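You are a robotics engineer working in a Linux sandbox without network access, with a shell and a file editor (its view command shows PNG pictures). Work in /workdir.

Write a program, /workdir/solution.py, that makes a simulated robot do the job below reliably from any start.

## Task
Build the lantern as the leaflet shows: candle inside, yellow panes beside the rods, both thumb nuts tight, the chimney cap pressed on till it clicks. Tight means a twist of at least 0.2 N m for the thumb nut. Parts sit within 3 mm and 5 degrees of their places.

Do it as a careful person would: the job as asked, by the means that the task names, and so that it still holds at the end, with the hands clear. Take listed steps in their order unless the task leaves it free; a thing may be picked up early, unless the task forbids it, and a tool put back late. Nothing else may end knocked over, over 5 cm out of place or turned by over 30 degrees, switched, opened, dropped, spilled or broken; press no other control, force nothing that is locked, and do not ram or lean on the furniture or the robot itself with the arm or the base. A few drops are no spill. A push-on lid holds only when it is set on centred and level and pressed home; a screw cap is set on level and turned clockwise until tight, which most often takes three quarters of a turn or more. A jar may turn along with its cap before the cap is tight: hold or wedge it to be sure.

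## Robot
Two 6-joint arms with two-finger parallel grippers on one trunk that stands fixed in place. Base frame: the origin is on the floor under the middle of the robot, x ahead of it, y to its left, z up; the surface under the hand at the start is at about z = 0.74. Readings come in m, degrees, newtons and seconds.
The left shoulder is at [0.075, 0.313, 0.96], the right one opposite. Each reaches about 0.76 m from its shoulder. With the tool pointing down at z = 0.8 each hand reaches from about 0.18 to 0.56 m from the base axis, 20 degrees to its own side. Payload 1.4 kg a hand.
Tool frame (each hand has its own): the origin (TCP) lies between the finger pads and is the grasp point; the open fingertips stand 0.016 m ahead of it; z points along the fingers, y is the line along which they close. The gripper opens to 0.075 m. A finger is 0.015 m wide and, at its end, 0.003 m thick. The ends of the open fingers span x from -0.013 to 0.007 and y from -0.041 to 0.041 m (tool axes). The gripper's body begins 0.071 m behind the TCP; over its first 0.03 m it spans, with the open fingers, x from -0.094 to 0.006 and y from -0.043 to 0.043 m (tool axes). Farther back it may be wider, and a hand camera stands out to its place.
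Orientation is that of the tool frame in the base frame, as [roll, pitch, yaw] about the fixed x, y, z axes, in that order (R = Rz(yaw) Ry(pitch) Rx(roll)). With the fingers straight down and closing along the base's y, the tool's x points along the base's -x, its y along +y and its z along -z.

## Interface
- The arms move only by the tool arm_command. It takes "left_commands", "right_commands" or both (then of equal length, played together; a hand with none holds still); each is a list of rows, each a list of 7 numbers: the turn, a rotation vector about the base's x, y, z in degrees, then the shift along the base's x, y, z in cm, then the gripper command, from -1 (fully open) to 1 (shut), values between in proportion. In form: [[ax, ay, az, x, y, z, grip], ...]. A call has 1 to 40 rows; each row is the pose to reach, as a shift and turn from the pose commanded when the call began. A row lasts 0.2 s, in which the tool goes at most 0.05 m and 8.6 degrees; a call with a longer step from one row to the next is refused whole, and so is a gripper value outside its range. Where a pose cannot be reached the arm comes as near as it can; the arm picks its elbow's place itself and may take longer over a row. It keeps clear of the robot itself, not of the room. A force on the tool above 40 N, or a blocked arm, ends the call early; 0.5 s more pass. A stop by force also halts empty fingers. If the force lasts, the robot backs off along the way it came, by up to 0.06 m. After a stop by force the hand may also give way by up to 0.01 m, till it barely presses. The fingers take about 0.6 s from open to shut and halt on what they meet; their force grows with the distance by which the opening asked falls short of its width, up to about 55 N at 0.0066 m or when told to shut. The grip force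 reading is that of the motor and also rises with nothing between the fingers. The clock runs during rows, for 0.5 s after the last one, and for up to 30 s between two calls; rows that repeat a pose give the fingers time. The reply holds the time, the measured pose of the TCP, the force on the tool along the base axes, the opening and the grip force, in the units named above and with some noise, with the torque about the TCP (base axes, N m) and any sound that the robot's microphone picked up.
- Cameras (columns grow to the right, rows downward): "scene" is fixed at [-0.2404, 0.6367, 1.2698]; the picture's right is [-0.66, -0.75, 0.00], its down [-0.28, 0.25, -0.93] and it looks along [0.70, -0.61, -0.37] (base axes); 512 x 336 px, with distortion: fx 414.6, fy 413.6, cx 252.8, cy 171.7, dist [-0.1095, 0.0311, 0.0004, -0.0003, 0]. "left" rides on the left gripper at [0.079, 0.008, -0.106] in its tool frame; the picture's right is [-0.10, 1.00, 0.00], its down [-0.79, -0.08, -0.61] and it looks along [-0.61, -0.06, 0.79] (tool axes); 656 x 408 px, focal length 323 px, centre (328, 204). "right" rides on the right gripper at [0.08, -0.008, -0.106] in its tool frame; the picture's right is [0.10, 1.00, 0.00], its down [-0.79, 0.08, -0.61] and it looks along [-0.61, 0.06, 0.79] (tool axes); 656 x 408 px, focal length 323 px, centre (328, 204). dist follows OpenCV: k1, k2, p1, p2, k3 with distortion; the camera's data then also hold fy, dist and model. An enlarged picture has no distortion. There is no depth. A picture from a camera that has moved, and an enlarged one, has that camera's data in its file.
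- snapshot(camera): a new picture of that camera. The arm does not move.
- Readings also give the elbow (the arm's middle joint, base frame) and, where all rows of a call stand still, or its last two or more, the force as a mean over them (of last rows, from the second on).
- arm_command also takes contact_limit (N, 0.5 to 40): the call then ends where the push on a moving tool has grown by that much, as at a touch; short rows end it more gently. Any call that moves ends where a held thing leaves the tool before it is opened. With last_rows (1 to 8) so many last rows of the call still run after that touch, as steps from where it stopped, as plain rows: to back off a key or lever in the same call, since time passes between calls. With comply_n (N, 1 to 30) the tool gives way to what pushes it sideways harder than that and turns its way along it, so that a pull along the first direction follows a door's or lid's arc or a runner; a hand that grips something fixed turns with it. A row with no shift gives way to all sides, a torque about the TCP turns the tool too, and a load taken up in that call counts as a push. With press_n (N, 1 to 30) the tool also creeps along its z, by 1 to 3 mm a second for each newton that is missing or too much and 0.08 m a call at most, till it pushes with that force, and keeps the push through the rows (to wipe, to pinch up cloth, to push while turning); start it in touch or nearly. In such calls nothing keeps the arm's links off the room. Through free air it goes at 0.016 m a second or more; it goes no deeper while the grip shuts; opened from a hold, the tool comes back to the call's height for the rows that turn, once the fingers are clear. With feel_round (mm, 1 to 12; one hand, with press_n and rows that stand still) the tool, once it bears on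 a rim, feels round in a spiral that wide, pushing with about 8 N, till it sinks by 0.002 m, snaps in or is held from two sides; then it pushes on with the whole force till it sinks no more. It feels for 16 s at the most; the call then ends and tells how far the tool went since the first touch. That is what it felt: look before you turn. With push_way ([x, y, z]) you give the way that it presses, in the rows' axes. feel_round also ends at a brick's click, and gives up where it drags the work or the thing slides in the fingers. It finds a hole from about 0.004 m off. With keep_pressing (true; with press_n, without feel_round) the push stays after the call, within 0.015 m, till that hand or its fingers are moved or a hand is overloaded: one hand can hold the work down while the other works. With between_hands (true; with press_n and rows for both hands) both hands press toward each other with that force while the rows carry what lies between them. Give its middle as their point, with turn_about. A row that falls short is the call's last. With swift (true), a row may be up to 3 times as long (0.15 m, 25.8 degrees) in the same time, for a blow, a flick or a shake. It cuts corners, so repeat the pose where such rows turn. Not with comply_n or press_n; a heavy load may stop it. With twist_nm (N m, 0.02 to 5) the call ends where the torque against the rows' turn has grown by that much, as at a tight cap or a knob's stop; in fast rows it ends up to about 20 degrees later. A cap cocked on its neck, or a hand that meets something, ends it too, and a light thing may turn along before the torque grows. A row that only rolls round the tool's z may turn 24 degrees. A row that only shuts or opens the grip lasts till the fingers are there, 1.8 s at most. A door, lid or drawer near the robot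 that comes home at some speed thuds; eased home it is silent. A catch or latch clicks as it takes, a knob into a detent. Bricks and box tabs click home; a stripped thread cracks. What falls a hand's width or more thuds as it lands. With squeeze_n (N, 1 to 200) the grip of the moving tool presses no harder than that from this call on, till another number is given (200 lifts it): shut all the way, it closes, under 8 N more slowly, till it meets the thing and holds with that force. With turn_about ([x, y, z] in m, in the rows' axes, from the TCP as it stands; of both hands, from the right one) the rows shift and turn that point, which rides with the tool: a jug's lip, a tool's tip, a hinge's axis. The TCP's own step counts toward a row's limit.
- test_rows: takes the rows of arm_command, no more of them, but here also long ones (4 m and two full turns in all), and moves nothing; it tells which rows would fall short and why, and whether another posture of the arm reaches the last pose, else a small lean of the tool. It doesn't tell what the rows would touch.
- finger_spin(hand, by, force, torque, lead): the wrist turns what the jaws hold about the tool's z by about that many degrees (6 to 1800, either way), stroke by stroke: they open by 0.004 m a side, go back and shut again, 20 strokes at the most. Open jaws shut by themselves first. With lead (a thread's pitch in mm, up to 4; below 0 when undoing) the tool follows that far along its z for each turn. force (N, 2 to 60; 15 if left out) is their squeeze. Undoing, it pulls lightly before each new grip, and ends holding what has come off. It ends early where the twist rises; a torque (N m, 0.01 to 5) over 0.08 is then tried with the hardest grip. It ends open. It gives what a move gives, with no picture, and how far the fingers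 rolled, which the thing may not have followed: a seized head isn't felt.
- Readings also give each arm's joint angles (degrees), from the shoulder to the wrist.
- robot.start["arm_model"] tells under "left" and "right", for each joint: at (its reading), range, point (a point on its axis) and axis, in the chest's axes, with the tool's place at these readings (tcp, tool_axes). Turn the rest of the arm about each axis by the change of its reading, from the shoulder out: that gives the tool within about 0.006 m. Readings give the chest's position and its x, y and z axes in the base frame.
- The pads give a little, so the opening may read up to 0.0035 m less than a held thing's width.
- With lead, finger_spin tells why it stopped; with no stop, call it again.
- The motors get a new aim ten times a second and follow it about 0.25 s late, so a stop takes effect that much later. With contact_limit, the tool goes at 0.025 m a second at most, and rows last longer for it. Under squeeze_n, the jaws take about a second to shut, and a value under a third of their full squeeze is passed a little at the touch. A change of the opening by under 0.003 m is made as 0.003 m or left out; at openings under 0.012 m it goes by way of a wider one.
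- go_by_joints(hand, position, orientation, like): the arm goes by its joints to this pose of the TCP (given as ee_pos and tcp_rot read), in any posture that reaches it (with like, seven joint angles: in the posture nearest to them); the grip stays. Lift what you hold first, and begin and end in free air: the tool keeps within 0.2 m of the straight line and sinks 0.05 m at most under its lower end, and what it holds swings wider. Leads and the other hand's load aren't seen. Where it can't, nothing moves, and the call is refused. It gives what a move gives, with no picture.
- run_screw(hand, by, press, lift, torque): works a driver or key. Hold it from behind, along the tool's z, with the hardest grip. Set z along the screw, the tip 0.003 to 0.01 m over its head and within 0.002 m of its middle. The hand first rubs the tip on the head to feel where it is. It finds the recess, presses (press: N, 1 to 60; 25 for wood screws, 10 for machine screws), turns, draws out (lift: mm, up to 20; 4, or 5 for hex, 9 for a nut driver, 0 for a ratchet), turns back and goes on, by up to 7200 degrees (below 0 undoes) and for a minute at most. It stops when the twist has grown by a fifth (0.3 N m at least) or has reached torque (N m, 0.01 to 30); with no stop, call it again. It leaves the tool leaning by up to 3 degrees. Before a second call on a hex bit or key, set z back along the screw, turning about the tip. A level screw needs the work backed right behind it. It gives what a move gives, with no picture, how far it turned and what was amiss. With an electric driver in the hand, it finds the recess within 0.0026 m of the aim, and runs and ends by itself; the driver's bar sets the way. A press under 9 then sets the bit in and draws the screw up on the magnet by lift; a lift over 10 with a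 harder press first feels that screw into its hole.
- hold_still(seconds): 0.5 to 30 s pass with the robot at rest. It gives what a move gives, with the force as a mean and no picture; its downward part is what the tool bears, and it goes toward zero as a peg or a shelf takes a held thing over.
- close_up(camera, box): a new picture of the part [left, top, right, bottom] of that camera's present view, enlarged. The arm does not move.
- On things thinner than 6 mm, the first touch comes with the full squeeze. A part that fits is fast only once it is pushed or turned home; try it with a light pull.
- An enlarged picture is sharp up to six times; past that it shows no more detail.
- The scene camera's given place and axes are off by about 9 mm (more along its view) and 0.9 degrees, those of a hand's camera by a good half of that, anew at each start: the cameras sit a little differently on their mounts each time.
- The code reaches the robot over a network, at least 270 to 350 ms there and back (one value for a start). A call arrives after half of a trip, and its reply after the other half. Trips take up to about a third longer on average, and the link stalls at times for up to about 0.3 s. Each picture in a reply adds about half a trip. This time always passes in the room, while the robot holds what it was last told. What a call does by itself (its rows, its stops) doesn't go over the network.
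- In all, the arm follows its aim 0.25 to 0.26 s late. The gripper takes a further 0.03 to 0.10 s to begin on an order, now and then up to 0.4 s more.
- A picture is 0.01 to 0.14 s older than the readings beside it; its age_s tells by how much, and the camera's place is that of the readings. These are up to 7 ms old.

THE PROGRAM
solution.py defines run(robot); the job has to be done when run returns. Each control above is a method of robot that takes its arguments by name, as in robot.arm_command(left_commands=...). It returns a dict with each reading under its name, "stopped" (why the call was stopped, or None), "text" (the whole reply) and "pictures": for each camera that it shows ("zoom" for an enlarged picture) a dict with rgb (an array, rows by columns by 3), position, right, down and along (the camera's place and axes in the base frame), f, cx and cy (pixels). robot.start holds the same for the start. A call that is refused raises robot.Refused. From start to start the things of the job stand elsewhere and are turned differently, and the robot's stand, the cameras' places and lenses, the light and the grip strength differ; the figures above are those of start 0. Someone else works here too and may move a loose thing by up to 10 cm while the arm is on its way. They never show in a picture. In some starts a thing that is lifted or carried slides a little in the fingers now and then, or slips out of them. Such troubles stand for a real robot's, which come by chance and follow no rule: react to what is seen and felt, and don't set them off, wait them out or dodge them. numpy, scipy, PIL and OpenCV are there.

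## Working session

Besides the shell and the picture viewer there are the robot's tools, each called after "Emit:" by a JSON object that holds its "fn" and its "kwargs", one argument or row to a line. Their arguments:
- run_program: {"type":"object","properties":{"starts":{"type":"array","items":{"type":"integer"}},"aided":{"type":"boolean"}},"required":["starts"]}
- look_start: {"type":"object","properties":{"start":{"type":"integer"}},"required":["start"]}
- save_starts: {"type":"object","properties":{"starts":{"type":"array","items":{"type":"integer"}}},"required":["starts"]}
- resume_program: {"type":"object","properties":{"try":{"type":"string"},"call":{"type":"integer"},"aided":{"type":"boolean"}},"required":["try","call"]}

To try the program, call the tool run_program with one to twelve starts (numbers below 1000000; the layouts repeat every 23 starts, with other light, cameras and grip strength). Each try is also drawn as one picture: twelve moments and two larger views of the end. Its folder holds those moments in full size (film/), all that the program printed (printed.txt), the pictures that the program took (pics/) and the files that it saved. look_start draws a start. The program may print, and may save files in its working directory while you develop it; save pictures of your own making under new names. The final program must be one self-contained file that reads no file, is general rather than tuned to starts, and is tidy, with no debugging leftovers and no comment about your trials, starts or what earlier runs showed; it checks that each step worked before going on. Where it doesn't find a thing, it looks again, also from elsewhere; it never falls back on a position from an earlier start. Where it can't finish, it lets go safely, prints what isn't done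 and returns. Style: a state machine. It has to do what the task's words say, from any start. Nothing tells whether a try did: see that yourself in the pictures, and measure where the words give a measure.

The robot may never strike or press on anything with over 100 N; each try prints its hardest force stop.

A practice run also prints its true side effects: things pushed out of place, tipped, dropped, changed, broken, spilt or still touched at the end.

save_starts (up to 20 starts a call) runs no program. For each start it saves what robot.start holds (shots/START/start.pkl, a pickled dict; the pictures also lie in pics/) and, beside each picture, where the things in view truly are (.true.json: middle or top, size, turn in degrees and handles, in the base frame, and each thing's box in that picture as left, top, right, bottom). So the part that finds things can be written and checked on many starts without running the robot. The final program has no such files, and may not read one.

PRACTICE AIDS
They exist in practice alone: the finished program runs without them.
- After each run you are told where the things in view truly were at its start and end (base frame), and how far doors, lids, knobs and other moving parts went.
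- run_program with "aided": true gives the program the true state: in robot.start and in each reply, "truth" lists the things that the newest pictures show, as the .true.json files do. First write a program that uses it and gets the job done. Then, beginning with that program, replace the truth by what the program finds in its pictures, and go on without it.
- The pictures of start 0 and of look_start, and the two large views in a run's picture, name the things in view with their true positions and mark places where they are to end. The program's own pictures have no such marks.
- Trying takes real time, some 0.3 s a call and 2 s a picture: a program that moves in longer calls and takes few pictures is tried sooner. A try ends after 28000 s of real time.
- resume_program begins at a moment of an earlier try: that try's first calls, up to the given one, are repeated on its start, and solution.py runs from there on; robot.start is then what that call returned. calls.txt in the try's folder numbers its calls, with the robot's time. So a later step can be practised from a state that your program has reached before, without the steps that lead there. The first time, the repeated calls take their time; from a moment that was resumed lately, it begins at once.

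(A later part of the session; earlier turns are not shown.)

```bash
cd /workdir && cat src/50_cal* src/55_arm* src/60_work*
```

```text
# ---------------------------------------------------------------- self-calibration


class Calibration:
    """A Kalman filter that learns from pictures of the fingers and of the lantern's base
    where each tool and camera truly is for given readings, and where the base stands."""

    OFFSET, FLEX, LOCAL, ROOT, MOUNT = (np.arange(6) + 6 * k for k in range(5))
    FIRST, PLACE = {"left": 0, "right": 30}, np.arange(60, 63)
    MEAN = np.r_[np.zeros(6), 0, 1.2, -1, 8, 13, 3, np.zeros(10), -1.1, np.zeros(7)]
    LOCAL_DOUBT = vec(0.06, 0.1, 0.1, 0.15, 0.15, 0.15)
    DOUBT = np.r_[0.15, 0.8, 0.8, 2.5, 2, 2, 0.1, 1, 2, 4, 3, 6, LOCAL_DOUBT,
                  12 * MM, 2 * MM, 3 * MM, 0.1, 0.4, 0.3, 4 * MM, 3 * MM, 5 * MM, 0.35, 0.35, 0.35]
    BACKLASH = vec(0.12, 0.04, 0.04, 0.05, 0.05, 0.05)
    HAND_CENTRE = vec(-0.04, 0, -0.12)

    def __init__(self, given_mounts):
        self.given_mounts = given_mounts
        self.x = np.r_[self.MEAN, self.MEAN, 0, 0, 0]
        self.cov = np.diag(np.r_[self.DOUBT, self.DOUBT, 0, 0, 0] ** 2)
        self.last_seen = {hand: np.zeros(6) for hand in ROOTS}

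    def part(self, hand, which):
        return self.x[self.FIRST[hand] + which]

    def nearness(self, hand, q):
        """How much of the error seen in the last picture is still there in this posture."""
        return math.exp(-np.abs(q - self.last_seen[hand]).max() / 40)

    def levers(self, hand, q):
        return joint_torques(hand, q, -Z, self.HAND_CENTRE)

    def true_joints(self, hand, q):
        return (q + self.part(hand, self.OFFSET) + self.part(hand, self.FLEX) * self.levers(hand, q)
                + self.part(hand, self.LOCAL) * self.nearness(hand, q))

    def root_error(self, hand):
        return nudged(pose(ROOTS[hand]), self.part(hand, self.ROOT)) @ pose(-ROOTS[hand])

    def tool(self, hand, q):
        return self.root_error(hand) @ forward(hand, self.true_joints(hand, q))

    def joints(self, hand, T):
        """The readings at which the tool truly has the pose T."""
        wanted = q = backward(hand, inverse(self.root_error(hand)) @ T)
        for _ in range(2):
            q = wanted - (self.true_joints(hand, q) - q)
        return q

    def mount(self, hand):
        return nudged(self.given_mounts[hand], self.part(hand, self.MOUNT))

    def camera(self, hand, q):
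        return self.tool(hand, q) @ self.mount(hand)

    @property
    def pose(self):
        """Where the base stands."""
        x, y, yaw = self.x[self.PLACE]
        return flat_pose(x, y, TABLE, yaw)

    def place_base(self, T, shift=0.03, angle=10.0):
        """Start afresh with the base somewhere near T."""
        self.x[self.PLACE] = T[0, 3], T[1, 3], yaw_of(T)
        self.cov[self.PLACE], self.cov[:, self.PLACE] = 0, 0
        self.cov[self.PLACE, self.PLACE] = np.square([shift, shift, angle])

    def learn(self, model, noise):
        """An iterated update; model gives the residual and its rates for the present state."""
        start = self.x.copy()
        for _ in range(3):
            residual, H = model()
            gain = self.cov @ H.T @ np.linalg.inv(H @ self.cov @ H.T + noise)
            self.x = start + gain @ (residual + H @ (self.x - start))
        rest = np.eye(len(start)) - gain @ H
        self.cov = rest @ self.cov @ rest.T + gain @ noise @ gain.T

    def see_fingers(self, hand, seen, info):
        """seen is the tool's pose in its camera's frame."""
        def model():
            mount, H = self.mount(hand), np.zeros((6, len(self.x)))
            H[:, self.FIRST[hand] + self.MOUNT] = -frame_rates(mount, np.eye(4))
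            return step_between(inverse(mount), seen), H
        self.learn(model, covariance(info) + spread(0.2 * MM, 0.2))

    def rates(self, hand, q, T):
        """How the pose at which a camera sees T, taken to ride on the base, changes with the
        state; and the covariance that backlash adds."""
        first, H = self.FIRST[hand], np.zeros((6, len(self.x)))
        _, points, axes = chain(hand, self.true_joints(hand, q))
        joints = -turn_rates(points, axes, T)
        H[:, first + self.OFFSET] = joints
        H[:, first + self.FLEX] = joints * self.levers(hand, q)
        H[:, first + self.LOCAL] = joints * self.nearness(hand, q)
        H[:, first + self.ROOT] = -frame_rates(pose(ROOTS[hand]), T)
        H[:, first + self.MOUNT] = -frame_rates(self.camera(hand, q), T)
        H[:, self.PLACE] = frame_rates(pose(origin(self.pose)), T)[:, [0, 1, 5]]
        return H, joints * self.BACKLASH ** 2 @ joints.T

    def doubt(self, hand, q, T):
        """The covariance of the pose at which a camera will see T."""
        H, backlash = self.rates(hand, q, T)
        return 2 * (H @ self.cov @ H.T + backlash) + spread(1 * MM, 0.25)

    def see_base(self, hand, q, seen, info):
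        """seen is the base's pose in the camera's frame."""
        def model():
            residual = step_between(self.pose, self.camera(hand, q) @ seen)
            return residual, self.rates(hand, q, self.pose)[0]
        local, kept = self.FIRST[hand] + self.LOCAL, self.nearness(hand, q)
        self.x[local] *= kept
        self.cov[local] *= kept
        self.cov[:, local] *= kept
        self.cov[local, local] += (1 - kept ** 2) * self.LOCAL_DOUBT ** 2
        self.cov[self.PLACE, self.PLACE] += np.square([0.1 * MM, 0.1 * MM, 0.05])
        self.last_seen[hand] = q
        H, backlash = self.rates(hand, q, self.pose)
        noise = covariance(info) + backlash + spread(0.25 * MM, 0.06)
        residual = model()[0]
        surprise = residual @ np.linalg.solve(H @ self.cov @ H.T + noise, residual)
        self.learn(model, noise * max(1, surprise / 12) ** 2)
        return surprise  #DBG


def covariance(info):
    return np.linalg.inv(info + np.linalg.inv(spread(0.05, 20)))


def turn_rates(points, axes, T):
    """The step of T for one degree about each of the axes, which pass through the points."""
    shifts = np.radians(np.cross(axes, origin(T) - points))
    return np.hstack([shifts @ T[:3, :3], axes @ T[:3, :3]]).T


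def frame_rates(frame, T):
    """The step of T when it rides on a frame that makes a unit step."""
    axes = frame[:3, :3].T
    shifts = np.vstack([(axes @ T[:3, :3]).T, np.zeros((3, 3))])
    return np.hstack([shifts, turn_rates(np.tile(origin(frame), (3, 1)), axes, T)])
# ---------------------------------------------------------------- the arms


class Trouble(Exception):
    """A step went wrong in a way that another attempt may put right."""


Lens = namedtuple("Lens", "size f centre")


def read_tool(reply, hand):
    R = Rotation.from_euler("xyz", reply[f"{hand}_tcp_rot"], degrees=True).as_matrix()
    return pose(reply[f"{hand}_ee_pos"], R)


def read_camera(data):
    axes = np.column_stack([data["right"], data["down"], data["along"]])
    return pose(data["position"], Rotation.from_matrix(axes).as_matrix())


class Arm:
    """One arm. Its joints are springs with friction: forces are made by aiming past the wanted
    angles, and a fading shake frees the joints where the tool has to stand exactly."""

    SHAKE = vec(1, 1, -1, 1, 1, 1)
    FADE = (1, -0.85, 0.7, -0.6, 0.5, -0.4, 0.3, -0.2, 0.1, 0)
    FRICTION = vec(0.15, 0.6, 0.2, 0.2, 0.1, 0.1)
    GENTLY = 0.5
    OPEN = 75 * MM

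    def __init__(self, robot, hand, calibration):
        self.robot, self.hand, self.calibration = robot, hand, calibration
        self.held, self.busy_with, self.grip = None, None, -1.0
        data = robot.start["pictures"][hand]
        self.lens = Lens(vec(*np.shape(data["rgb"])[1::-1]), data["f"], vec(data["cx"], data["cy"]))
        self.read(robot.start)
        self.take_stock()

    def read(self, reply):
        self.q = backward(self.hand, read_tool(reply, self.hand))
        self.opening, self.moment = reply[f"{self.hand}_opening"], reply[f"{self.hand}_moment"]

    def take_stock(self):
        """Go on from the measured pose."""
        self.goal, self.commanded = self.q, forward(self.hand, self.q)

    @property
    def pose(self):
        return self.calibration.tool(self.hand, self.q)

    @property
    def aimed(self):
        """The pose that the tool was last sent to."""
        return self.calibration.tool(self.hand, self.goal)

    @property
    def camera(self):
        return self.calibration.camera(self.hand, self.q)

    @property
    def shape(self):
        return hand_shape(self.opening, True)

    def joints(self, T):
        return self.calibration.joints(self.hand, T)

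    def room(self, T):
        return joint_room(self.joints(T))

    def aim(self, q, push=(0, 0, 0), at=(0, 0, 0)):
        """The pose to command so that at the angles q the tool bears its load and pushes."""
        torques = joint_torques(self.hand, q, push, at)
        if self.held:
            centre = apply(self.held.local, self.held.shape.middle)
            torques += joint_torques(self.hand, q, Z * self.held.kind.weight, centre)
        return forward(self.hand, np.clip(q + torques / JOINT_SPRING, JOINT_LOW, JOINT_HIGH))

    def row(self, aim, start):
        rotation = turn_of(aim[:3, :3] @ start[:3, :3].T)
        return [float(v) for v in (*rotation, *100 * (origin(aim) - origin(start)), self.grip)]

    def play(self, joints, push=(0, 0, 0), at=(0, 0, 0), **options):
        self.goal = joints[-1]
        return send({self: [self.aim(q, push, at) for q in joints]}, **options)

    def line(self, T, stride, start=None):
        """Joint angles along a straight line, a stride apart."""
        start = self.aimed if start is None else start
        step = step_between(start, T)
        count = int(max(length(step[:3]), length(step[3:]) * 4 * MM) / stride) + 1
        return [self.joints(between(start, T, (k + 1) / count)) for k in range(count)]

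    def move(self, T, stride=15 * MM, **options):
        """Go straight to a pose, leading each joint by what its friction would hold it back."""
        joints = self.line(T, stride)
        lead = self.FRICTION * np.clip((joints[-1] - self.q) / 0.5, -1, 1)
        self.play([q + lead for q in joints], **options)
        self.goal = joints[-1]

    def settle(self, lead_in, size=1.0, **options):
        """Go along the joint angles and come to rest exactly on the last; for free air only."""
        q = lead_in[-1]
        self.play([*lead_in, *(q + size * f * self.SHAKE for f in self.FADE)], **options)
        miss = self.q - q
        trust = np.clip(np.abs(miss).max() / 0.3 - 0.3, 0.2, 1)
        self.commanded = forward(self.hand, backward(self.hand, self.commanded) + trust * miss)
        return length(origin(self.pose) - origin(self.aimed))

    def twist(self, joints, **options):
        """Turn what is gripped along the joint angles, bearing lightly on it; gives the torque felt."""
        self.play(joints, -2 * Z, **options)
        return self.moment[2]

    def grips(self, kind):
        """Whether the fingers are shut on something as thick as this kind of thing."""
        return self.grip > 0.99 and max(kind.width - 4, kind.width / 2) < self.opening / MM < kind.width + 3

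    def grip_for(self, opening):
        return float(np.clip(1 - 2 * opening / self.OPEN, -1, 1))

    def set_fingers(self, opening, **options):
        self.grip = self.grip_for(opening)
        self.play([self.goal], **options)

    def shut(self, squeeze):
        self.set_fingers(0, squeeze_n=squeeze)
        self.play([self.goal] * 2)


def send(moves, **options):
    """Command each arm's list of poses, all arms together; gives the last reply."""
    arms, longest = list(moves), vec(0.045, 7.5) * (3 if options.get("swift") else 1)
    stages = [[arm.commanded for arm in arms]]
    for aims in zip(*moves.values()):
        pairs = list(zip(stages[-1], aims))
        steps = np.array([step_between(*pair) for pair in pairs]).reshape(-1, 2, 3)
        count = int((np.linalg.norm(steps, axis=2) / longest).max()) + 1
        stages += [[between(*pair, (k + 1) / count) for pair in pairs] for k in range(count)]
    while len(stages) > 1:
        rows = np.array([[arm.row(aim, arm.commanded) for arm, aim in zip(arms, aims)]
                         for aims in stages[1:41]])
        count = int((np.linalg.norm(rows[:, :, :3], axis=2).max(1) < 175).cumprod().sum())
        commands = {f"{arm.hand}_commands": rows[:count, k].tolist() for k, arm in enumerate(arms)}
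        reply, stages = arms[0].robot.arm_command(**commands, **options), stages[count:]
        stopped = reply["stopped"] or next((key for key in reply if "out of reach" in key), None)
        for arm, aim in zip(arms, stages[0]):
            arm.commanded = aim
            arm.read(reply)
            if stopped:
                arm.take_stock()
        if stopped:
            raise Trouble(stopped)
    return reply
# ---------------------------------------------------------------- the workplace

# Ways to look at something: heading, steepness, distance, and the camera's roll and pan.
VIEWS = np.array(list(itertools.product(
    range(-120, 121, 15), range(22, 90, 8), (0.8, 1, 1.2, 1.45, 1.75), range(-70, 71, 35), (-22, 0, 22))))
PARKED = {hand: pose((0.29, root[1], 1.04), tool_axes(0, 20)) for hand, root in ROOTS.items()}


class Thing:
    """A part or a fixture; it rides on its parent, which may be another thing or an arm."""

    def __init__(self, kind, T, parent=None):
        self.kind, self.shape = kind, kind.shape
        self.parent, self.local, self.slot = parent, T, None
        self.fitted = self.lost = False
        self.fast = self.shape not in FASTENERS

    @property
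    def pose(self):
        return self.local if self.parent is None else self.parent.pose @ self.local

    @property
    def centre(self):
        return apply(self.pose, self.shape.middle)

    def put(self, T, parent=None):
        self.local, self.parent = T if parent is None else inverse(parent.pose) @ T, parent


class Workplace:
    """The two arms and the things that are known to be around them; plans moves between them."""

    MARGIN, LIMBS_APART = 22 * MM, 140 * MM
    CLEAR_SIGHT = 20.0

    def __init__(self, robot):
        self.robot = robot
        self.calibration = Calibration({
            hand: inverse(read_tool(robot.start, hand)) @ read_camera(robot.start["pictures"][hand])
            for hand in ROOTS})
        self.left, self.right = self.arms = [Arm(robot, hand, self.calibration) for hand in ROOTS]
        self.things, self.setbacks, self.chance = [], 0, np.random.default_rng(0)

    def other(self, arm):
        return self.right if arm is self.left else self.left

    def named(self, name):
        return [thing for thing in self.things if thing.kind.name == name]

    @property
    def base(self):
        return self.named("base")[0]

    @property
    def rack(self):
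        return self.named("rack")[0]

    def group(self, thing):
        """A thing with all that rides on it."""
        return [other for other in self.things if thing in (other, other.parent)]

    def whole(self, thing):
        """What a thing stands in, or else the thing itself."""
        return thing.parent if thing.parent in self.things else thing

    def obstacles(self, *ignored):
        return [Blocker(PLATFORM, np.eye(4), 10 * MM), Blocker(TRUNK, np.eye(4), 0),
                *(Blocker(thing.shape, thing.pose, 0) for thing in self.things if thing not in ignored)]

    def other_hand(self, arm):
        other = self.other(arm)
        return Blocker(other.shape, other.pose, 30 * MM)

    def gap(self, bodies, T, obstacles, limit=MARGIN):
        """How far bodies (shape and pose on the tool) stay from everything, the tool being at T."""
        gap = limit
        for shape, local in bodies:
            place = T @ local
            gap = min(gap, apply(place, shape.corners)[:, 2].min() - TABLE)
            for other in obstacles:
                reach = max(gap, 1 * MM) + other.margin
                gap = min(gap, gap_between(shape, place, other.shape, other.pose, reach) - other.margin)
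        return gap

    def elbow_room(self, arm, q, beside):
        """How far an arm at the angles q stays from itself, and from the other arm at the angles beside."""
        apart = cdist(limbs(arm.hand, q), limbs(self.other(arm).hand, beside)).min() - self.LIMBS_APART
        return min(apart, fold_room(arm.hand, q))

    @staticmethod
    def bodies(arm):
        return [(arm.shape, np.eye(4))] + ([(arm.held.shape, arm.held.local)] if arm.held else [])

    def route(self, arm, goal):
        """Joint angles that take the tool to the goal, clear of everything; None if no way is found."""
        bodies, obstacles = self.bodies(arm), [*self.obstacles(arm.held), self.other_hand(arm)]
        first, last, ends = arm.goal, arm.joints(goal), [arm.aimed, goal]

        def clearance(q, T):
            return min(self.gap(bodies, T, obstacles), self.elbow_room(arm, q, self.other(arm).q))

        end_gaps = [clearance(q, T) - 3 * MM for q, T in zip((first, last), ends)]
        if end_gaps[1] < -3 * MM:
            return None
        lowest = min(T[2, 3] for T in ends) - 5 * MM

        def free(q):
            T = self.calibration.tool(arm.hand, q)
            needed = min(self.MARGIN, *(gap + 0.15 * length(origin(T) - origin(end))
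                                        for gap, end in zip(end_gaps, ends)))
            return T[2, 3] > lowest and T[0, 3] < 0.72 and clearance(q, T) > needed - 0.1 * MM

        stops = [arm.joints(rise(T, height)) for T in ends for height in (0.02, 0.04, 0.07, 0.1, 0.15)]
        stops += [first + share * (last - first) + self.chance.normal((0, -0.5, -0.3, 0, 0, 0)) * size
                  for share, size in itertools.product((0, 0.5, 1), np.geomspace(4, 30, 40))]
        return shortest_way(np.vstack([first, last, np.clip(stops, JOINT_LOW + 2, JOINT_HIGH - 2)]), free)

    def travel(self, arm, T, exact=False, ask_way=True):
        if not exact and near(arm.aimed, T, 5 * MM, 2):
            return
        path = self.route(arm, T)
        if path is None and ask_way:
            self.park(self.other(arm))
            path = self.route(arm, T)
        if path is None:
            raise Trouble(f"no free way for the {arm.hand} arm")
        if exact:
            arm.settle(path)
        else:
            arm.play(path)

    def park(self, arm):
        self.travel(arm, PARKED[arm.hand], ask_way=False)

    def vantage(self, arm, subject, points, distance, elevation, azimuth=None, tried=(), beside=None):
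        """A pose of the tool from which its camera shows the points, unlike the views tried and
        clear of the other hand, parked or at the poses beside. After setbacks the choice varies."""
        target, mount = points.mean(0), self.calibration.mount(arm.hand)
        if azimuth is None:
            azimuth = heading(target - ROOTS[arm.hand])
        turned_by, steep, stretch, roll, pan = VIEWS.T
        sights = np.array([toward(*angles) for angles in zip(azimuth + turned_by, -steep)])
        costs = np.square([turned_by / 35, (steep - elevation) / 16, np.log(stretch) / 0.3, roll / 45, pan / 16]).sum(0)
        costs += sum(8 * np.exp((sights @ old - 1) / 0.06) for old in tried)
        costs += self.chance.random(len(VIEWS)) * min(2 * self.setbacks, 6)
        other = self.other(arm)
        beside = beside or [PARKED[other.hand]]
        bodies, postures = self.bodies(arm), [other.joints(T) for T in beside]
        obstacles = [*self.obstacles(arm.held), *(Blocker(other.shape, T, 15 * MM) for T in beside)]
        blockers = [*self.blockers(arm, subject)[1:], *(Blocker(other.shape, T, 0) for T in beside[:1])]
        foreground = np.array([(target[0] - 0.07, target[1], TABLE)])
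        best, least = None, math.inf
        for k in np.argsort(costs):
            if costs[k] >= least:
                break
            sight, eye = sights[k], target - sights[k] * distance * stretch[k]
            R = turn(sight * roll[k]) @ tool_axes(heading(sight), 90 - steep[k] - self.CLEAR_SIGHT)
            R = R @ turn(mount[:3, 1] * pan[k])
            T = pose(eye - R @ origin(mount), R)
            q = arm.joints(T)
            room = min([0.03, *(self.elbow_room(arm, q, posture) for posture in postures)]) if joint_room(q) > 5 else 0
            if room > 0.015:
                room = self.gap(bodies, T, obstacles, room)
            if room > 0.015:
                cost = (costs[k] + 300 * (0.03 - room) + 12 * hidden(eye, points, blockers).mean()
                        + 6 * PLATFORM.hides(eye, foreground, 0)[0])
                if cost < least:
                    best, least = T, cost
                    self.view_cost = cost, VIEWS[k]  #DBG
        if best is None:
            raise Trouble(f"no place for the {arm.hand} arm to look from")
        return best

    def blockers(self, arm, subject):
        """What may hide the subject's things from an arm's camera."""
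        other = self.other(arm)
        return [Blocker(other.shape, other.pose, 6 * MM), Blocker(PLATFORM, np.eye(4), 8 * MM),
                *(Blocker(thing.shape, thing.pose, 1 * MM) for thing in self.things
                  if thing not in subject and thing.shape is not BOARD)]

    def look(self, arm, points=None, most=4.0):
        """A picture from the arm's camera, enlarged as far as the points stay in it."""
        if points is None:
            data = self.robot.snapshot(camera=arm.hand)["pictures"][arm.hand]
        else:
            box = zoom_box(arm.lens, arm.camera, points, most)
            data = self.robot.close_up(camera=arm.hand, box=box)["pictures"]["zoom"]
        given = self.calibration.given_mounts[arm.hand]
        arm.q = backward(arm.hand, read_camera(data) @ inverse(given))
        picture = Picture(data, arm.camera)
        picture.mask_out(hand_shape(arm.opening), arm.pose, picture.f / 60)
        picture.tag = (arm.hand, self.robot.calls, arm.q)  #DBG
        return picture


def shortest_way(stops, free):
    """The shortest way from the first of these joint angles to the second, by way of any others."""
    strides = (stops[:, None] - stops) / JOINT_STRIDE
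    costs, counts = np.linalg.norm(strides, axis=2) + 1, np.abs(strides).max(2).astype(int) + 1

    @lru_cache(maxsize=None)
    def passable(a, b):
        steps = np.linspace(stops[a], stops[b], 2 * counts[a, b] + 1)[1:-1]
        return all(free(steps[k]) for k in np.argsort((np.arange(len(steps)) * 0.618 + 0.5) % 1))

    for stop in range(2, len(stops)):
        if not passable(0, 1) and not free(stops[stop]):
            costs[stop] = costs[:, stop] = np.inf
    for _ in range(500):
        onward, legs = dijkstra(costs, indices=1, return_predecessors=True)[1], []
        if onward[0] < 0:
            break
        while not legs or legs[-1][1] != 1:
            start = legs[-1][1] if legs else 0
            legs.append((start, onward[start]))
        blocked = next((leg for leg in legs if not passable(*leg)), None)
        if blocked is None:
            return [q for a, b in legs for q in np.linspace(stops[a], stops[b], counts[a, b] + 1)][1:]
        costs[blocked] = costs[blocked[::-1]] = np.inf
    return None


def zoom_box(lens, place, points, most):
    size, seen = lens.size, apply(inverse(place), points)
    pixels = seen[:, :2] / np.maximum(seen[:, 2:], 0.02) * lens.f + lens.centre
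    low, high = np.clip(pixels.min(0) - 14, 0, size), np.clip(pixels.max(0) + 14, 0, size)
    half = size / 2 * np.clip(((high - low) / size).max(), 1 / most, 0.98)
    middle = np.clip((low + high) / 2, half, size - half)
    return [float(v) for v in (*(middle - half), *(middle + half))]
```

```bash
cd /workdir && cat src/65_find* src/70_hand*
```

```text
# ---------------------------------------------------------------- finding things

REGION = vec(0.14, -0.62), vec(0.72, 0.6)
# Places from which a hand looks round: x, y, heading and tilt.
LOOKOUTS = {"left": [(0.28, 0.24, -8, 27), (0.29, 0.16, -20, 14), (0.29, 0.36, 5, 18), (0.24, 0.2, -30, 0)],
            "right": [(0.28, -0.17, 5, 26), (0.3, -0.16, 5, 13), (0.3, -0.34, 0, 18), (0.24, -0.2, 30, 0)]}
# How a pane may stand where grooves hide and guide its sides: about home, or at any height.
IN_GROOVES = [spread(vec(0.7, 0.5, z) * MM, vec(0.2, 0.5, 0.2)) for z in (2, 8)]


def attitudes(kind, step):
    """The ways in which a part may lie."""
    spins = np.arange(0, kind.spin or 1, step)
    found = [turn(Z * spin) for spin in spins]
    for lean in kind.leans[1:]:
        headings = np.arange(0, 1 if lean == 180 else 360, step if lean > 45 else 2 * step)
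        found += [turn(Z * way) @ turn(Y * lean) for way in headings]
    return found


def spots_of(kind, picture, within):
    """Spots in the patches of a part's colour that a picture shows within a mask."""
    height, least = TABLE + min(kind.shape.extent[2], 0.03), min(0.2 * kind.shape.radius ** 2, 3e-4)
    mask = (picture.colours[kind.colours[0]] & within).astype(np.uint8)
    mask = cv2.morphologyEx(mask, cv2.MORPH_OPEN, np.ones((3, 3), np.uint8))
    labels = cv2.connectedComponents(mask)[1]
    v, u = np.nonzero(labels)
    spots, labels = picture.at_height(np.column_stack([u, v]), height), labels[v, u]
    areas = picture.local(spots)[:, 2] ** 3 / (picture.eye[2] - height) / picture.f ** 2
    inside = ((spots[:, :2] > REGION[0]) & (spots[:, :2] < REGION[1])).all(1)
    found = []
    for label in np.nonzero(np.bincount(labels, areas * inside) > least)[0]:
        patch, area = spots[inside & (labels == label)], areas[inside & (labels == label)]
        cells = ((patch - patch.min(0)) // 0.065).astype(int) @ (1, 100, 0)
        found += [patch[cells == cell].mean(0) for cell in np.unique(cells)
                  if area[cells == cell].sum() > least]
    return found


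class Finder(Workplace):
    """Finds things in the pictures of the hand cameras and keeps the calibration up to date."""

    def see_fingers(self, arm):
        """Learn how the camera sits on the hand, against another background if need be."""
        given, shape = self.calibration.given_mounts[arm.hand], hand_shape(arm.opening)
        guesses = [pose(vec(x, 0, z) * MM) for x, z in itertools.product((-8, 0, 8), range(-14, 15, 7))]
        for number in range(len(LOOKOUTS[arm.hand])):
            picture = Picture(self.robot.snapshot(camera=arm.hand)["pictures"][arm.hand], given, 0.05 * MM)
            starts = best_first(search(picture, shape, guesses, 40, 4, keep_height=False))[:6]
            fit = max((fit_edges([picture], shape, np.eye(4), spread(5 * MM, 0.35), [start], (20, 12, 6, 3))
                       for _, start in starts), key=lambda fit: fit.share)
            note("fingers", [picture], shape, fit)  #DBG
            if fit.share > 0.8:
                return self.calibration.see_fingers(arm.hand, inverse(given) @ fit.pose, fit.info)
            self.look_round(arm, number)
        raise Trouble(f"the {arm.hand} fingers are not seen well")

    def look_round(self, arm, number):
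        """Go to a lookout and take a picture."""
        x, y, yaw, tilt = LOOKOUTS[arm.hand][number]
        self.travel(arm, pose((x, y, 1.0 + 0.002 * tilt), tool_axes(yaw, tilt)))
        picture = self.look(arm)
        picture.blockers = self.blockers(arm, ())
        return picture

    def floor(self, spot):
        """The height of what lies under a spot."""
        for name, top in (("base", 24), ("board", 10), ("rack", 10)):
            for thing in self.named(name):
                if not thing.lost and (np.abs(apply(inverse(thing.pose), spot)[:2]) < thing.shape.extent[:2]).all():
                    return TABLE + top * MM
        return TABLE

    def resting(self, picture, shape, R, spot):
        """The pose of a part that is turned by R, rests on what is under it and is seen at a spot."""
        corners = (shape.corners - shape.middle) @ R.T
        foot = corners[corners[:, 2] < corners[:, 2].min() + 0.3 * MM].mean(0)
        pixel = picture.pixels(spot)
        spot = picture.at_height(pixel, TABLE + 5 * MM - foot[2])
        spot = picture.at_height(pixel, self.floor(spot + foot) - foot[2])
        return pose(spot - R @ shape.middle, R)

    def doubt(self, arm, T, shift, angle):
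        """The covariance of a thing's seen pose, with so much doubt of its own."""
        return self.calibration.doubt(arm.hand, arm.q, T) + spread(shift, angle)

    def find_large(self, arm, picture, kind, shape):
        """The best fit of one of the large, upright things in a picture."""
        guesses, within = [], picture.unclaimed()
        for spot in spots_of(kind, picture, within):
            place = vec(*spot[:2], self.floor(spot))
            guesses += [pose(place, R) for R in attitudes(kind, 10)]
        found = best_first(search(picture, shape, guesses, 54, 3))[:30]
        found = best_first([(score * picture.coloured(shape, T, kind.colours, within), T)
                            for score, T in found])
        best = None
        for _, T in found[:4]:
            tilt = 4 if shape is ROOF else 1
            doubt = self.doubt(arm, T, vec(12, 12, 3 * tilt) * MM, vec(tilt, tilt, 5))
            fit = locate(picture, shape, T, doubt, rounds=2)
            if picture.coloured(shape, fit.pose, kind.colours, within) > 0.55 and fit.count > 40:
                best = max(best or fit, fit, key=lambda f: f.share)
                if best.share > 0.88:
                    break
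        note(f"large {kind.name}", [picture], shape, best)  #DBG
        return best

    def frame(self, thing, without=None):
        """A thing with what stands firmly on it: the things, and their joint shape."""
        things = [thing, *(other for other in self.group(thing)
                           if other not in (thing, without) and other.shape in (POST, ROOF))]
        shape = Shape(thing.shape.smooth)
        for other in things:
            shape.add(other.shape, np.eye(4) if other is thing else other.local)
        return things, shape

    def anchor(self, arm, picture, without=None):
        """Place a picture by the base that it shows, and learn from the difference."""
        things, shape = self.frame(self.base, without)
        picture.blockers, picture.slack = self.blockers(arm, things), 0.1 * MM
        doubt = self.doubt(arm, self.base.pose, 0, 0)
        fit = locate(picture, shape, self.base.pose, doubt, rounds=5)
        good = fit.share > 0.73 and fit.count > 60
        note("anchor", [picture], shape, fit, step_between(self.base.pose, fit.pose), Quiet((self.base.pose, doubt)))  #DBG
        if good:
            seen = inverse(picture.place) @ fit.pose
            self.calibration.see_base(arm.hand, arm.q, seen, fit.info)
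            picture.place = self.base.pose @ inverse(seen)
        picture.slack = 0.25 * MM if good else 1.5 * MM
        return good

    def lookouts(self, first):
        """Pictures from one lookout after the other, by the given arm first, if its hand is empty."""
        for arm in (first, self.other(first)):
            for number in range(0 if arm.held else len(LOOKOUTS[arm.hand])):
                yield arm, self.look_round(arm, number)

    def find_base(self):
        base, shape = self.base, self.frame(self.base)[1]
        seen = self.find_fixture(self.right, base.kind, shape, base)
        before = yaw_of(base.pose)
        self.calibration.place_base(flat_pose(*seen[:2, 3], TABLE, before + wrap(yaw_of(seen) - before, 180)), 15 * MM, 4)

    def view_base(self, arm, swing_by, elevation):
        things, shape = self.frame(self.base)
        points = apply(self.base.pose, shape.corners)
        azimuth = heading(self.base.centre - ROOTS[arm.hand]) + swing_by
        self.travel(arm, self.vantage(arm, things, points, 0.3, elevation, azimuth))
        return self.anchor(arm, self.look(arm, points, 2))

    def find_fixture(self, first, kind, shape, stale=None):
        """The pose of a large thing; stale is that thing, if it was known to be somewhere else."""
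        best, share = None, 0.66
        for arm, picture in self.lookouts(first):
            picture.blockers = self.blockers(arm, self.group(stale) if stale else ())
            fit = self.find_large(arm, picture, kind, shape)
            if fit and fit.share > share:
                spot = picture.at_height(picture.pixels(origin(fit.pose)), TABLE)
                best, share = fit.pose if shape is ROOF else flat_pose(*spot, yaw_of(fit.pose)), fit.share
            if share > 0.75:
                break
        if best is None:
            raise Trouble(f"the {kind.name} is nowhere to be seen")
        return best

    def seen_at(self, kind, T):
        """Where two views show a part that is thought to be near the pose T; None if they don't."""
        shape, spot = kind.shape, apply(T, kind.shape.middle)
        arm = self.nearest_arm(spot)
        pictures = self.two_views(arm, spot, shape.radius + 15 * MM, [])
        doubt = self.doubt(arm, T, 0, 0) + (IN_GROOVES[0] if shape is PANE else spread(4 * MM, 2))
        starts = [locate(picture, shape, T, doubt, 0.8).pose for picture in pictures]
        fit = fit_edges(pictures, shape, T, doubt, starts, (6, 4, 3))
        coloured = max(picture.coloured(shape, fit.pose, kind.colours, picture.clear > 0) for picture in pictures)
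        note(f"seen_at {kind.name}", pictures, shape, fit, step_between(T, fit.pose), coloured)  #DBG
        return fit.pose if fit.share > 0.72 and fit.count > 25 and coloured > 0.2 else None

    def nearest_arm(self, spot):
        return min(self.arms, key=lambda arm: length(spot - ROOTS[arm.hand]) + bool(arm.held))

    def two_views(self, arm, spot, radius, tried):
        points = spot + radius * np.vstack([np.eye(3), -np.eye(3)]) * (0.4, 0.4, 0.1) + Z * 5 * MM
        pictures = []
        for elevation in (54, 36):
            self.travel(arm, self.vantage(arm, (), points, max(0.24, 3 * radius), elevation, tried=tried))
            picture = self.look(arm, spot + 2.5 * (points - spot), 3.5)
            picture.blockers = self.blockers(arm, ())
            pictures.append(picture)
            tried.append(unit(spot - picture.eye))
        return pictures

    def candidates(self, picture, kinds):
        """Where small parts of these kinds may be, likeliest first."""
        found = []
        for kind in kinds:
            within = picture.clear > 0 if kind.shape is CANDLE else picture.unclaimed(RACK)
            for spot in spots_of(kind, picture, within):
                guesses = [self.resting(picture, kind.shape, R, spot) for R in attitudes(kind, 30)]
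                reach = 0.8 * kind.shape.radius * picture.f / length(spot - picture.eye)
                for score, T in best_first(search(picture, kind.shape, guesses, reach, 1))[:3]:
                    score *= picture.coloured(kind.shape, T, kind.colours, within)
                    found.append((score, apply(T, kind.shape.middle)))
        spots = []
        for score, spot in best_first(found):
            if score > 0.03 and all(length(spot - other) > 25 * MM for _, other in spots):
                spots.append((score, spot))
        say("candidates", [kind.name for kind in kinds], [(round(float(s), 2), (p * 1e3).round().tolist()) for s, p in spots[:5]]) if kinds and "robot" in DEV else 0  #DBG
        return [spot for _, spot in spots]

    def resting_fits(self, pictures, kind, spot):
        """Fits of a squat part near a spot, two for each of the leans at which it may rest."""
        shape, turns, found = kind.shape, attitudes(kind, 15), []
        for picture in pictures:
            guesses = [self.resting(picture, shape, R, spot) for R in turns]
            pixels_per_metre = picture.f / length(spot - picture.eye)
            scale = int(np.clip(shape.radius * pixels_per_metre / 20, 2, 4))
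            found.append(search(picture, shape, guesses, 0.025 * pixels_per_metre, scale))
        ranked = best_first([(sum(score for score, _ in views), [T for _, T in views]) for views in zip(*found)])
        for lean in kind.leans:
            for _, starts in [entry for entry in ranked if abs(lean_of(entry[1][0]) - lean) < 1][:2]:
                doubt = spread(6 * MM, vec(1, 1, 8) * (10 if lean % 180 else 1))
                yield fit_edges(pictures, shape, between(*starts, 0.5), doubt, starts, (12, 8, 5, 3))

    def identify(self, pictures, kinds, spot):
        """The part that two views of a spot show: a score, its kind and its pose."""
        tried = []
        for kind in kinds:
            for fit in post_fits(pictures, spot) if kind.shape is POST else self.resting_fits(pictures, kind, spot):
                coloured = max(picture.coloured(kind.shape, fit.pose, kind.colours, picture.clear > 0)
                               for picture in pictures)
                tried.append((fit.share * min(1, 2 * coloured) + 0.03 * (lean_of(fit.pose) < 5), kind, fit))
        score, kind, fit = best_first(tried)[0]
        note(f"identify {kind.name}", pictures, kind.shape, fit, Quiet((spot,)), [(round(s, 2), k.name, round(lean_of(f.pose))) for s, k, f in best_first(tried)[:5]])  #DBG
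        return score, kind, fit.pose

    def examine(self, spot, kinds):
        """Look closely at a spot; gives the part that lies there, or None."""
        arm, tried = self.nearest_arm(spot), []
        radius = max(kind.shape.radius + (50 if kind.shape is POST else 15) * MM for kind in kinds)
        for _ in range(2):
            pictures = self.two_views(arm, spot, radius, tried)
            score, kind, T = self.identify(pictures, kinds, spot)
            if score > 0.76:
                return Thing(kind, squared(kind, wick_up(pictures, T) if kind.shape is CANDLE else T))
            if score < 0.6:
                break
            spot = apply(T, kind.shape.middle)
        return None

    def find_small(self, wanted):
        """Look for parts, given as a list of names with one entry for each, till all are found."""
        wanted, examined = list(wanted), []
        for _, picture in self.lookouts(self.left if "post" in wanted else self.right):
            for colour in ("brass", "white", "red"):
                kinds = [KINDS[name] for name in sorted(set(wanted)) if KINDS[name].colours[0] == colour]
                spots = [spot for spot in self.candidates(picture, kinds)
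                         if sum(length(spot - old) < 20 * MM for old in examined) < 2]
                for spot in spots[:1 + sum(KINDS[name] in kinds for name in wanted)]:
                    if not any(kind.name in wanted for kind in kinds):
                        break
                    if any(length(spot - thing.centre) < 20 * MM for thing in self.things):
                        continue
                    examined.append(spot)
                    thing = self.examine(spot, kinds)
                    if thing and thing.kind.name in wanted and not any(
                            length(thing.centre - other.centre) < 12 * MM for other in self.things):
                        wanted.remove(thing.kind.name)
                        self.things.append(thing)
                        say("found", thing.kind.name, thing.pose)  #DBG
            if not wanted:
                return
        raise Trouble(f"not to be seen: {', '.join(wanted)}")


def squared(kind, T):
    """The same pose of a round part, but with its y axis level."""
    axis = T[:3, 2]
    if kind.spin or abs(axis[2]) > 0.9999:
        return T
    across = unit(np.cross(Z, axis))
    return pose(origin(T), np.column_stack([np.cross(across, axis), across, axis]))


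def wick_up(pictures, T):
    """Of a candle's two poses, end for end, the one in which the pictures show its wick."""
    def evidence(P):
        wick = apply(P, [(0, 0, z * MM) for z in np.linspace(60.5, 65, 6)])
        seen = []
        for picture in pictures:
            pixels = picture.pixels(wick)
            shown = picture.shows(pixels) & ~hidden(picture.eye, wick, [*picture.blockers, Blocker(CANDLE, P, 0)])
            if shown.sum() > 3:
                size = int(3 * MM * picture.f / length(wick[0] - picture.eye)) | 1
                light = picture.tones[:, :, 0]
                around = cv2.morphologyEx(light, cv2.MORPH_CLOSE, np.ones((size, size)))
                thin = cv2.dilate(1 - (light + 0.01) / (around + 0.01), np.ones((size, size)))
                seen.append(np.median(sample(thin, pixels[shown][None])))
        return np.mean(seen) if seen else 0.46
    flipped = T @ pose(2 * CANDLE.middle, turn(Y * 180))
    say("wick", evidence(T), evidence(flipped), T)  #DBG
    return max(T, flipped, key=evidence)
# ---------------------------------------------------------------- handling things

LIFT = 35 * MM
TILTS = (0, 10, -10, 20, -20, 30, -30, 45, -45, 60, -60, 75, -75, 90, -90, 120, -120, 135, -135)

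# grip: the tool's pose in the thing's frame; end: the pose that the thing is taken to.
Plan = namedtuple("Plan", "arm grip end")


def grips(kind, tilts, lowers=(0,)):
    """The ways to hold a thing, at its usual point or so much lower, best first: a cost, and the
    grips that its symmetry makes alike."""
    period, found = kind.spin or kind.sides, []
    sides = range(0, 360 if any(kind.hold[:2]) else period, kind.sides)
    for tilt, shallower, side, lower in itertools.product(tilts, range(0, 16 - kind.depth, 4)[:3], sides, lowers):
        R = tool_axes(side, tilt)
        G = pose((kind.hold - R[:, 2] * (kind.depth + shallower) - Z * lower) * MM, R)
        alike = [pose(R=turn(Z * spin)) @ G for spin in range(0, 360, period)]
        found.append(((tilt / 25) ** 2 + shallower, alike))
    return sorted(found, key=lambda entry: entry[0])


def wide_for(kind):
    """The opening with which the fingers go round a thing."""
    return min(Arm.OPEN, (kind.width + 22) * MM)


def narrow_for(kind):
    """The opening with which the fingers leave a thing."""
    return (kind.width + 12) * MM


def backed(T, kind):
    """The tool's pose T, drawn back till the fingers are clear of a thing."""
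    top = kind.shape.corners[:, 2].max() - kind.hold[2] * MM
    return T @ pose(-Z * max(45 * MM, top + 28 * MM))


class Handler(Finder):
    """Takes hold of things, carries them and slides them over the table."""

    def strain(self, arm, kind, T, opening, obstacles, lift=0.0):
        """How awkward it is to hold something with the tool at T and to lift it from there;
        infinite if the arm or the room does not allow it."""
        poses, room, gap = [T, backed(T, kind), rise(T, lift)], math.inf, 12 * MM
        for P in poses:
            room = min(room, arm.room(P))
            if room < 3:
                return math.inf
        for P in poses:
            gap = self.gap([(hand_shape(opening, True), np.eye(4))], P, obstacles, gap)
            if gap < 1.1 * MM:
                return math.inf
        return 16 / room + 10 * MM / gap + (arm.joints(T)[5] / 90) ** 2

    def plan(self, thing, targets, arms, tilts=TILTS, lift=LIFT, lowers=(0,)):
        """The best way to take a thing in one grip to the first target that allows it, or None.
        After setbacks the choice varies."""
        kind, here, best, least = thing.kind, self.obstacles(), None, math.inf
        ways = list(itertools.product(grips(kind, tilts, lowers), arms))

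        @lru_cache(maxsize=None)
        def taking(way):
            (_, alike), arm = ways[way]
            return [self.strain(arm, kind, thing.pose @ G, wide_for(kind), here, LIFT)
                    + self.chance.random() * min(self.setbacks, 2) for G in alike]

        for target in targets:
            there = [*self.obstacles(thing), Blocker(thing.shape, target, 0)]
            for way, ((cost, alike), arm) in enumerate(ways):
                if cost + 2 < least and cost + min(taking(way)) < least:
                    first = taking(way)
                    last = [self.strain(arm, kind, target @ G, narrow_for(kind), there, lift) for G in alike]
                    if cost + min(first) + min(last) < least:
                        grip, least = alike[np.argmin(first)], cost + min(first) + min(last)
                        best = Plan(arm, grip, target @ alike[np.argmin(last)] @ inverse(grip))
            if best:
                break
        return best

    def sweeps(self, thing, way):
        """The things that one would brush by sliding a thing through these poses."""
        return [other for other in self.things if other not in self.group(thing) and any(
            gap_between(thing.shape, T, other.shape, other.pose, 15 * MM) < 15 * MM for T in way)]

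    def plan_slide(self, thing, way, arms):
        """The best plans, one for each arm, to slide a thing through the poses; None if there are none."""
        kind, group, choices = thing.kind, self.group(thing), []
        stages = [(T, [*self.obstacles(*group), *(Blocker(part.shape, T @ inverse(thing.pose) @ part.pose, 0)
                                                  for part in group)])
                  for T in (way[0], way[-1], way[len(way) // 2])]
        for arm in arms:
            choices.append([])
            for cost, alike in grips(kind, (0, 10, 20, 30, 40, 50)):
                G = min(alike, key=lambda G: length(origin(way[-1] @ G) - ROOTS[arm.hand]))
                for T, obstacles in stages:
                    if cost < math.inf:
                        cost += self.strain(arm, kind, T @ G, wide_for(kind), obstacles) / 2
                if cost < math.inf:
                    choices[-1].append((cost, Plan(arm, G, way[-1])))
        hand = hand_shape(wide_for(kind), True)
        for team in sorted(itertools.product(*choices), key=lambda team: sum(cost for cost, _ in team)):
            places = [(plan.grip, backed(plan.grip, kind)) for _, plan in team]
            if len(team) == 1 or all(gap_between(hand, A, hand, B, 0.04) > 0.035
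                                     for A, B in itertools.product(*places)):
                return [plan for _, plan in team]
        return None

    def refresh(self, arm, thing):
        """Look at a thing, or at what it stands in, and put its pose right; tells if it is there."""
        whole = self.whole(thing)
        things, shape = self.frame(whole)
        picture = self.look(arm, apply(whole.pose, shape.corners), 3)
        if whole is self.base:
            return self.anchor(arm, picture)
        picture.blockers = self.blockers(arm, things)
        tilt = 2 if whole.shape is ROOF else 0.5
        doubt = self.doubt(arm, whole.pose, vec(3, 3, tilt) * MM, vec(tilt, tilt, 2))
        fit = locate(picture, shape, whole.pose, doubt, enough=0.8)
        note(f"refresh {whole.kind.name}", [picture], shape, fit, step_between(whole.pose, fit.pose))  #DBG
        if fit.share < 0.68 or fit.count < 30:
            return False
        whole.put(fit.pose)
        return True

    def take_hold(self, thing, plans):
        kind = thing.kind
        for arm, grip, _ in plans:
            arm.grip = arm.grip_for(wide_for(kind))
            self.travel(arm, backed(thing.pose @ grip, kind), exact=True, ask_way=arm is plans[0].arm)
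            if not self.refresh(arm, thing):
                self.whole(thing).lost = True
                raise Trouble(f"the {kind.name} is not where it was")
        for arm, grip, _ in plans:
            T, arm.busy_with = thing.pose @ grip, kind
            above = between(backed(T, kind), T, 0.2)
            miss = arm.settle([*arm.line(above, 10 * MM), *arm.line(T, 10 * MM, above)], Arm.GENTLY)
            say("at grasp", step_between(T, arm.pose))  #DBG
            if miss > 6 * MM:
                self.whole(thing).lost = True
                raise Trouble(f"the fingers met something on their way to the {kind.name}")
            arm.shut(kind.squeeze)
            say("shut", arm.opening, step_between(T, arm.pose))  #DBG
        if not all(plan.arm.grips(kind) for plan in plans):
            thing.lost = self.whole(thing).lost = True
            raise Trouble(f"the fingers missed the {kind.name}")

    def let_go(self, kind, *arms):
        """Take the strain off what the fingers hold, open them and draw back."""
        with suppress(Trouble):
            send({arm: [arm.aim(arm.q)] * 2 for arm in arms})
        for arm in arms:
            arm.goal, arm.held = arm.q, None
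            arm.set_fingers(narrow_for(kind))
        for arm in arms:
            arm.busy_with = None
            arm.move(backed(arm.aimed, kind), 8 * MM)

    def pick_up(self, thing, plan, lift=LIFT):
        arm = plan.arm
        self.take_hold(thing, [plan])
        thing.put(arm.pose @ centred(thing.kind, inverse(arm.pose) @ thing.pose, inverse(plan.grip)), arm)
        arm.held = thing
        arm.move(rise(arm.aimed, lift), 7 * MM)
        if not arm.grips(thing.kind):
            raise Trouble(f"the {thing.kind.name} slipped out of the fingers")

    def slide(self, thing, way, plans):
        """Slide a thing through the poses, pulling as hard as its friction turns out to need."""
        self.take_hold(thing, plans)
        arms, force = [plan.arm for plan in plans], thing.kind.weight / len(plans)
        grips_now = [inverse(thing.pose) @ arm.pose for arm in arms]
        for T in [*way[1:], *[way[-1]] * 4]:
            ends = [T @ grip for grip in grips_now]
            pulls = [level(origin(end) - origin(arm.pose)) for arm, end in zip(arms, ends)]
            if max(map(length, pulls)) < 5 * MM:
                continue
            low = Z * (0.5 * thing.kind.hold[2] * MM)
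            send({arm: [arm.aim(arm.joints(between(arm.pose, end, share)), unit(pull) * force - Z, -low @ end[:3, :3])
                        for share in (0.25, 0.5, 0.75, 1, 1)] for arm, end, pull in zip(arms, ends, pulls)})
            lag = np.mean([(origin(end) - origin(arm.pose)) @ unit(pull) for arm, end, pull in zip(arms, ends, pulls)])
            force = float(np.clip(force + 90 * lag, 0, 12))
            say("slide", T, force, *(step_between(end, arm.pose) for arm, end in zip(arms, ends)), [a.opening for a in arms])  #DBG
        miss = np.mean([origin(arm.pose) - origin(end) for arm, end in zip(arms, ends)], axis=0)
        if thing is self.base:
            self.calibration.place_base(shifted(way[-1], level(miss)), 4 * MM, 3)
        else:
            thing.put(shifted(way[-1], level(miss)))
        self.let_go(thing.kind, *arms)
        if not self.refresh(arms[0], thing):
            thing.lost = True
            raise Trouble(f"the {thing.kind.name} did not come along")


def centred(kind, found, planned):
    """Where a thing comes to lie in the tool's frame as the fingers shut on it."""
    point = apply(found, vec(*kind.hold) * MM) * (1, 0, 1)
    return pose(point - planned[:3, :3] @ kind.hold * MM, planned[:3, :3])
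```

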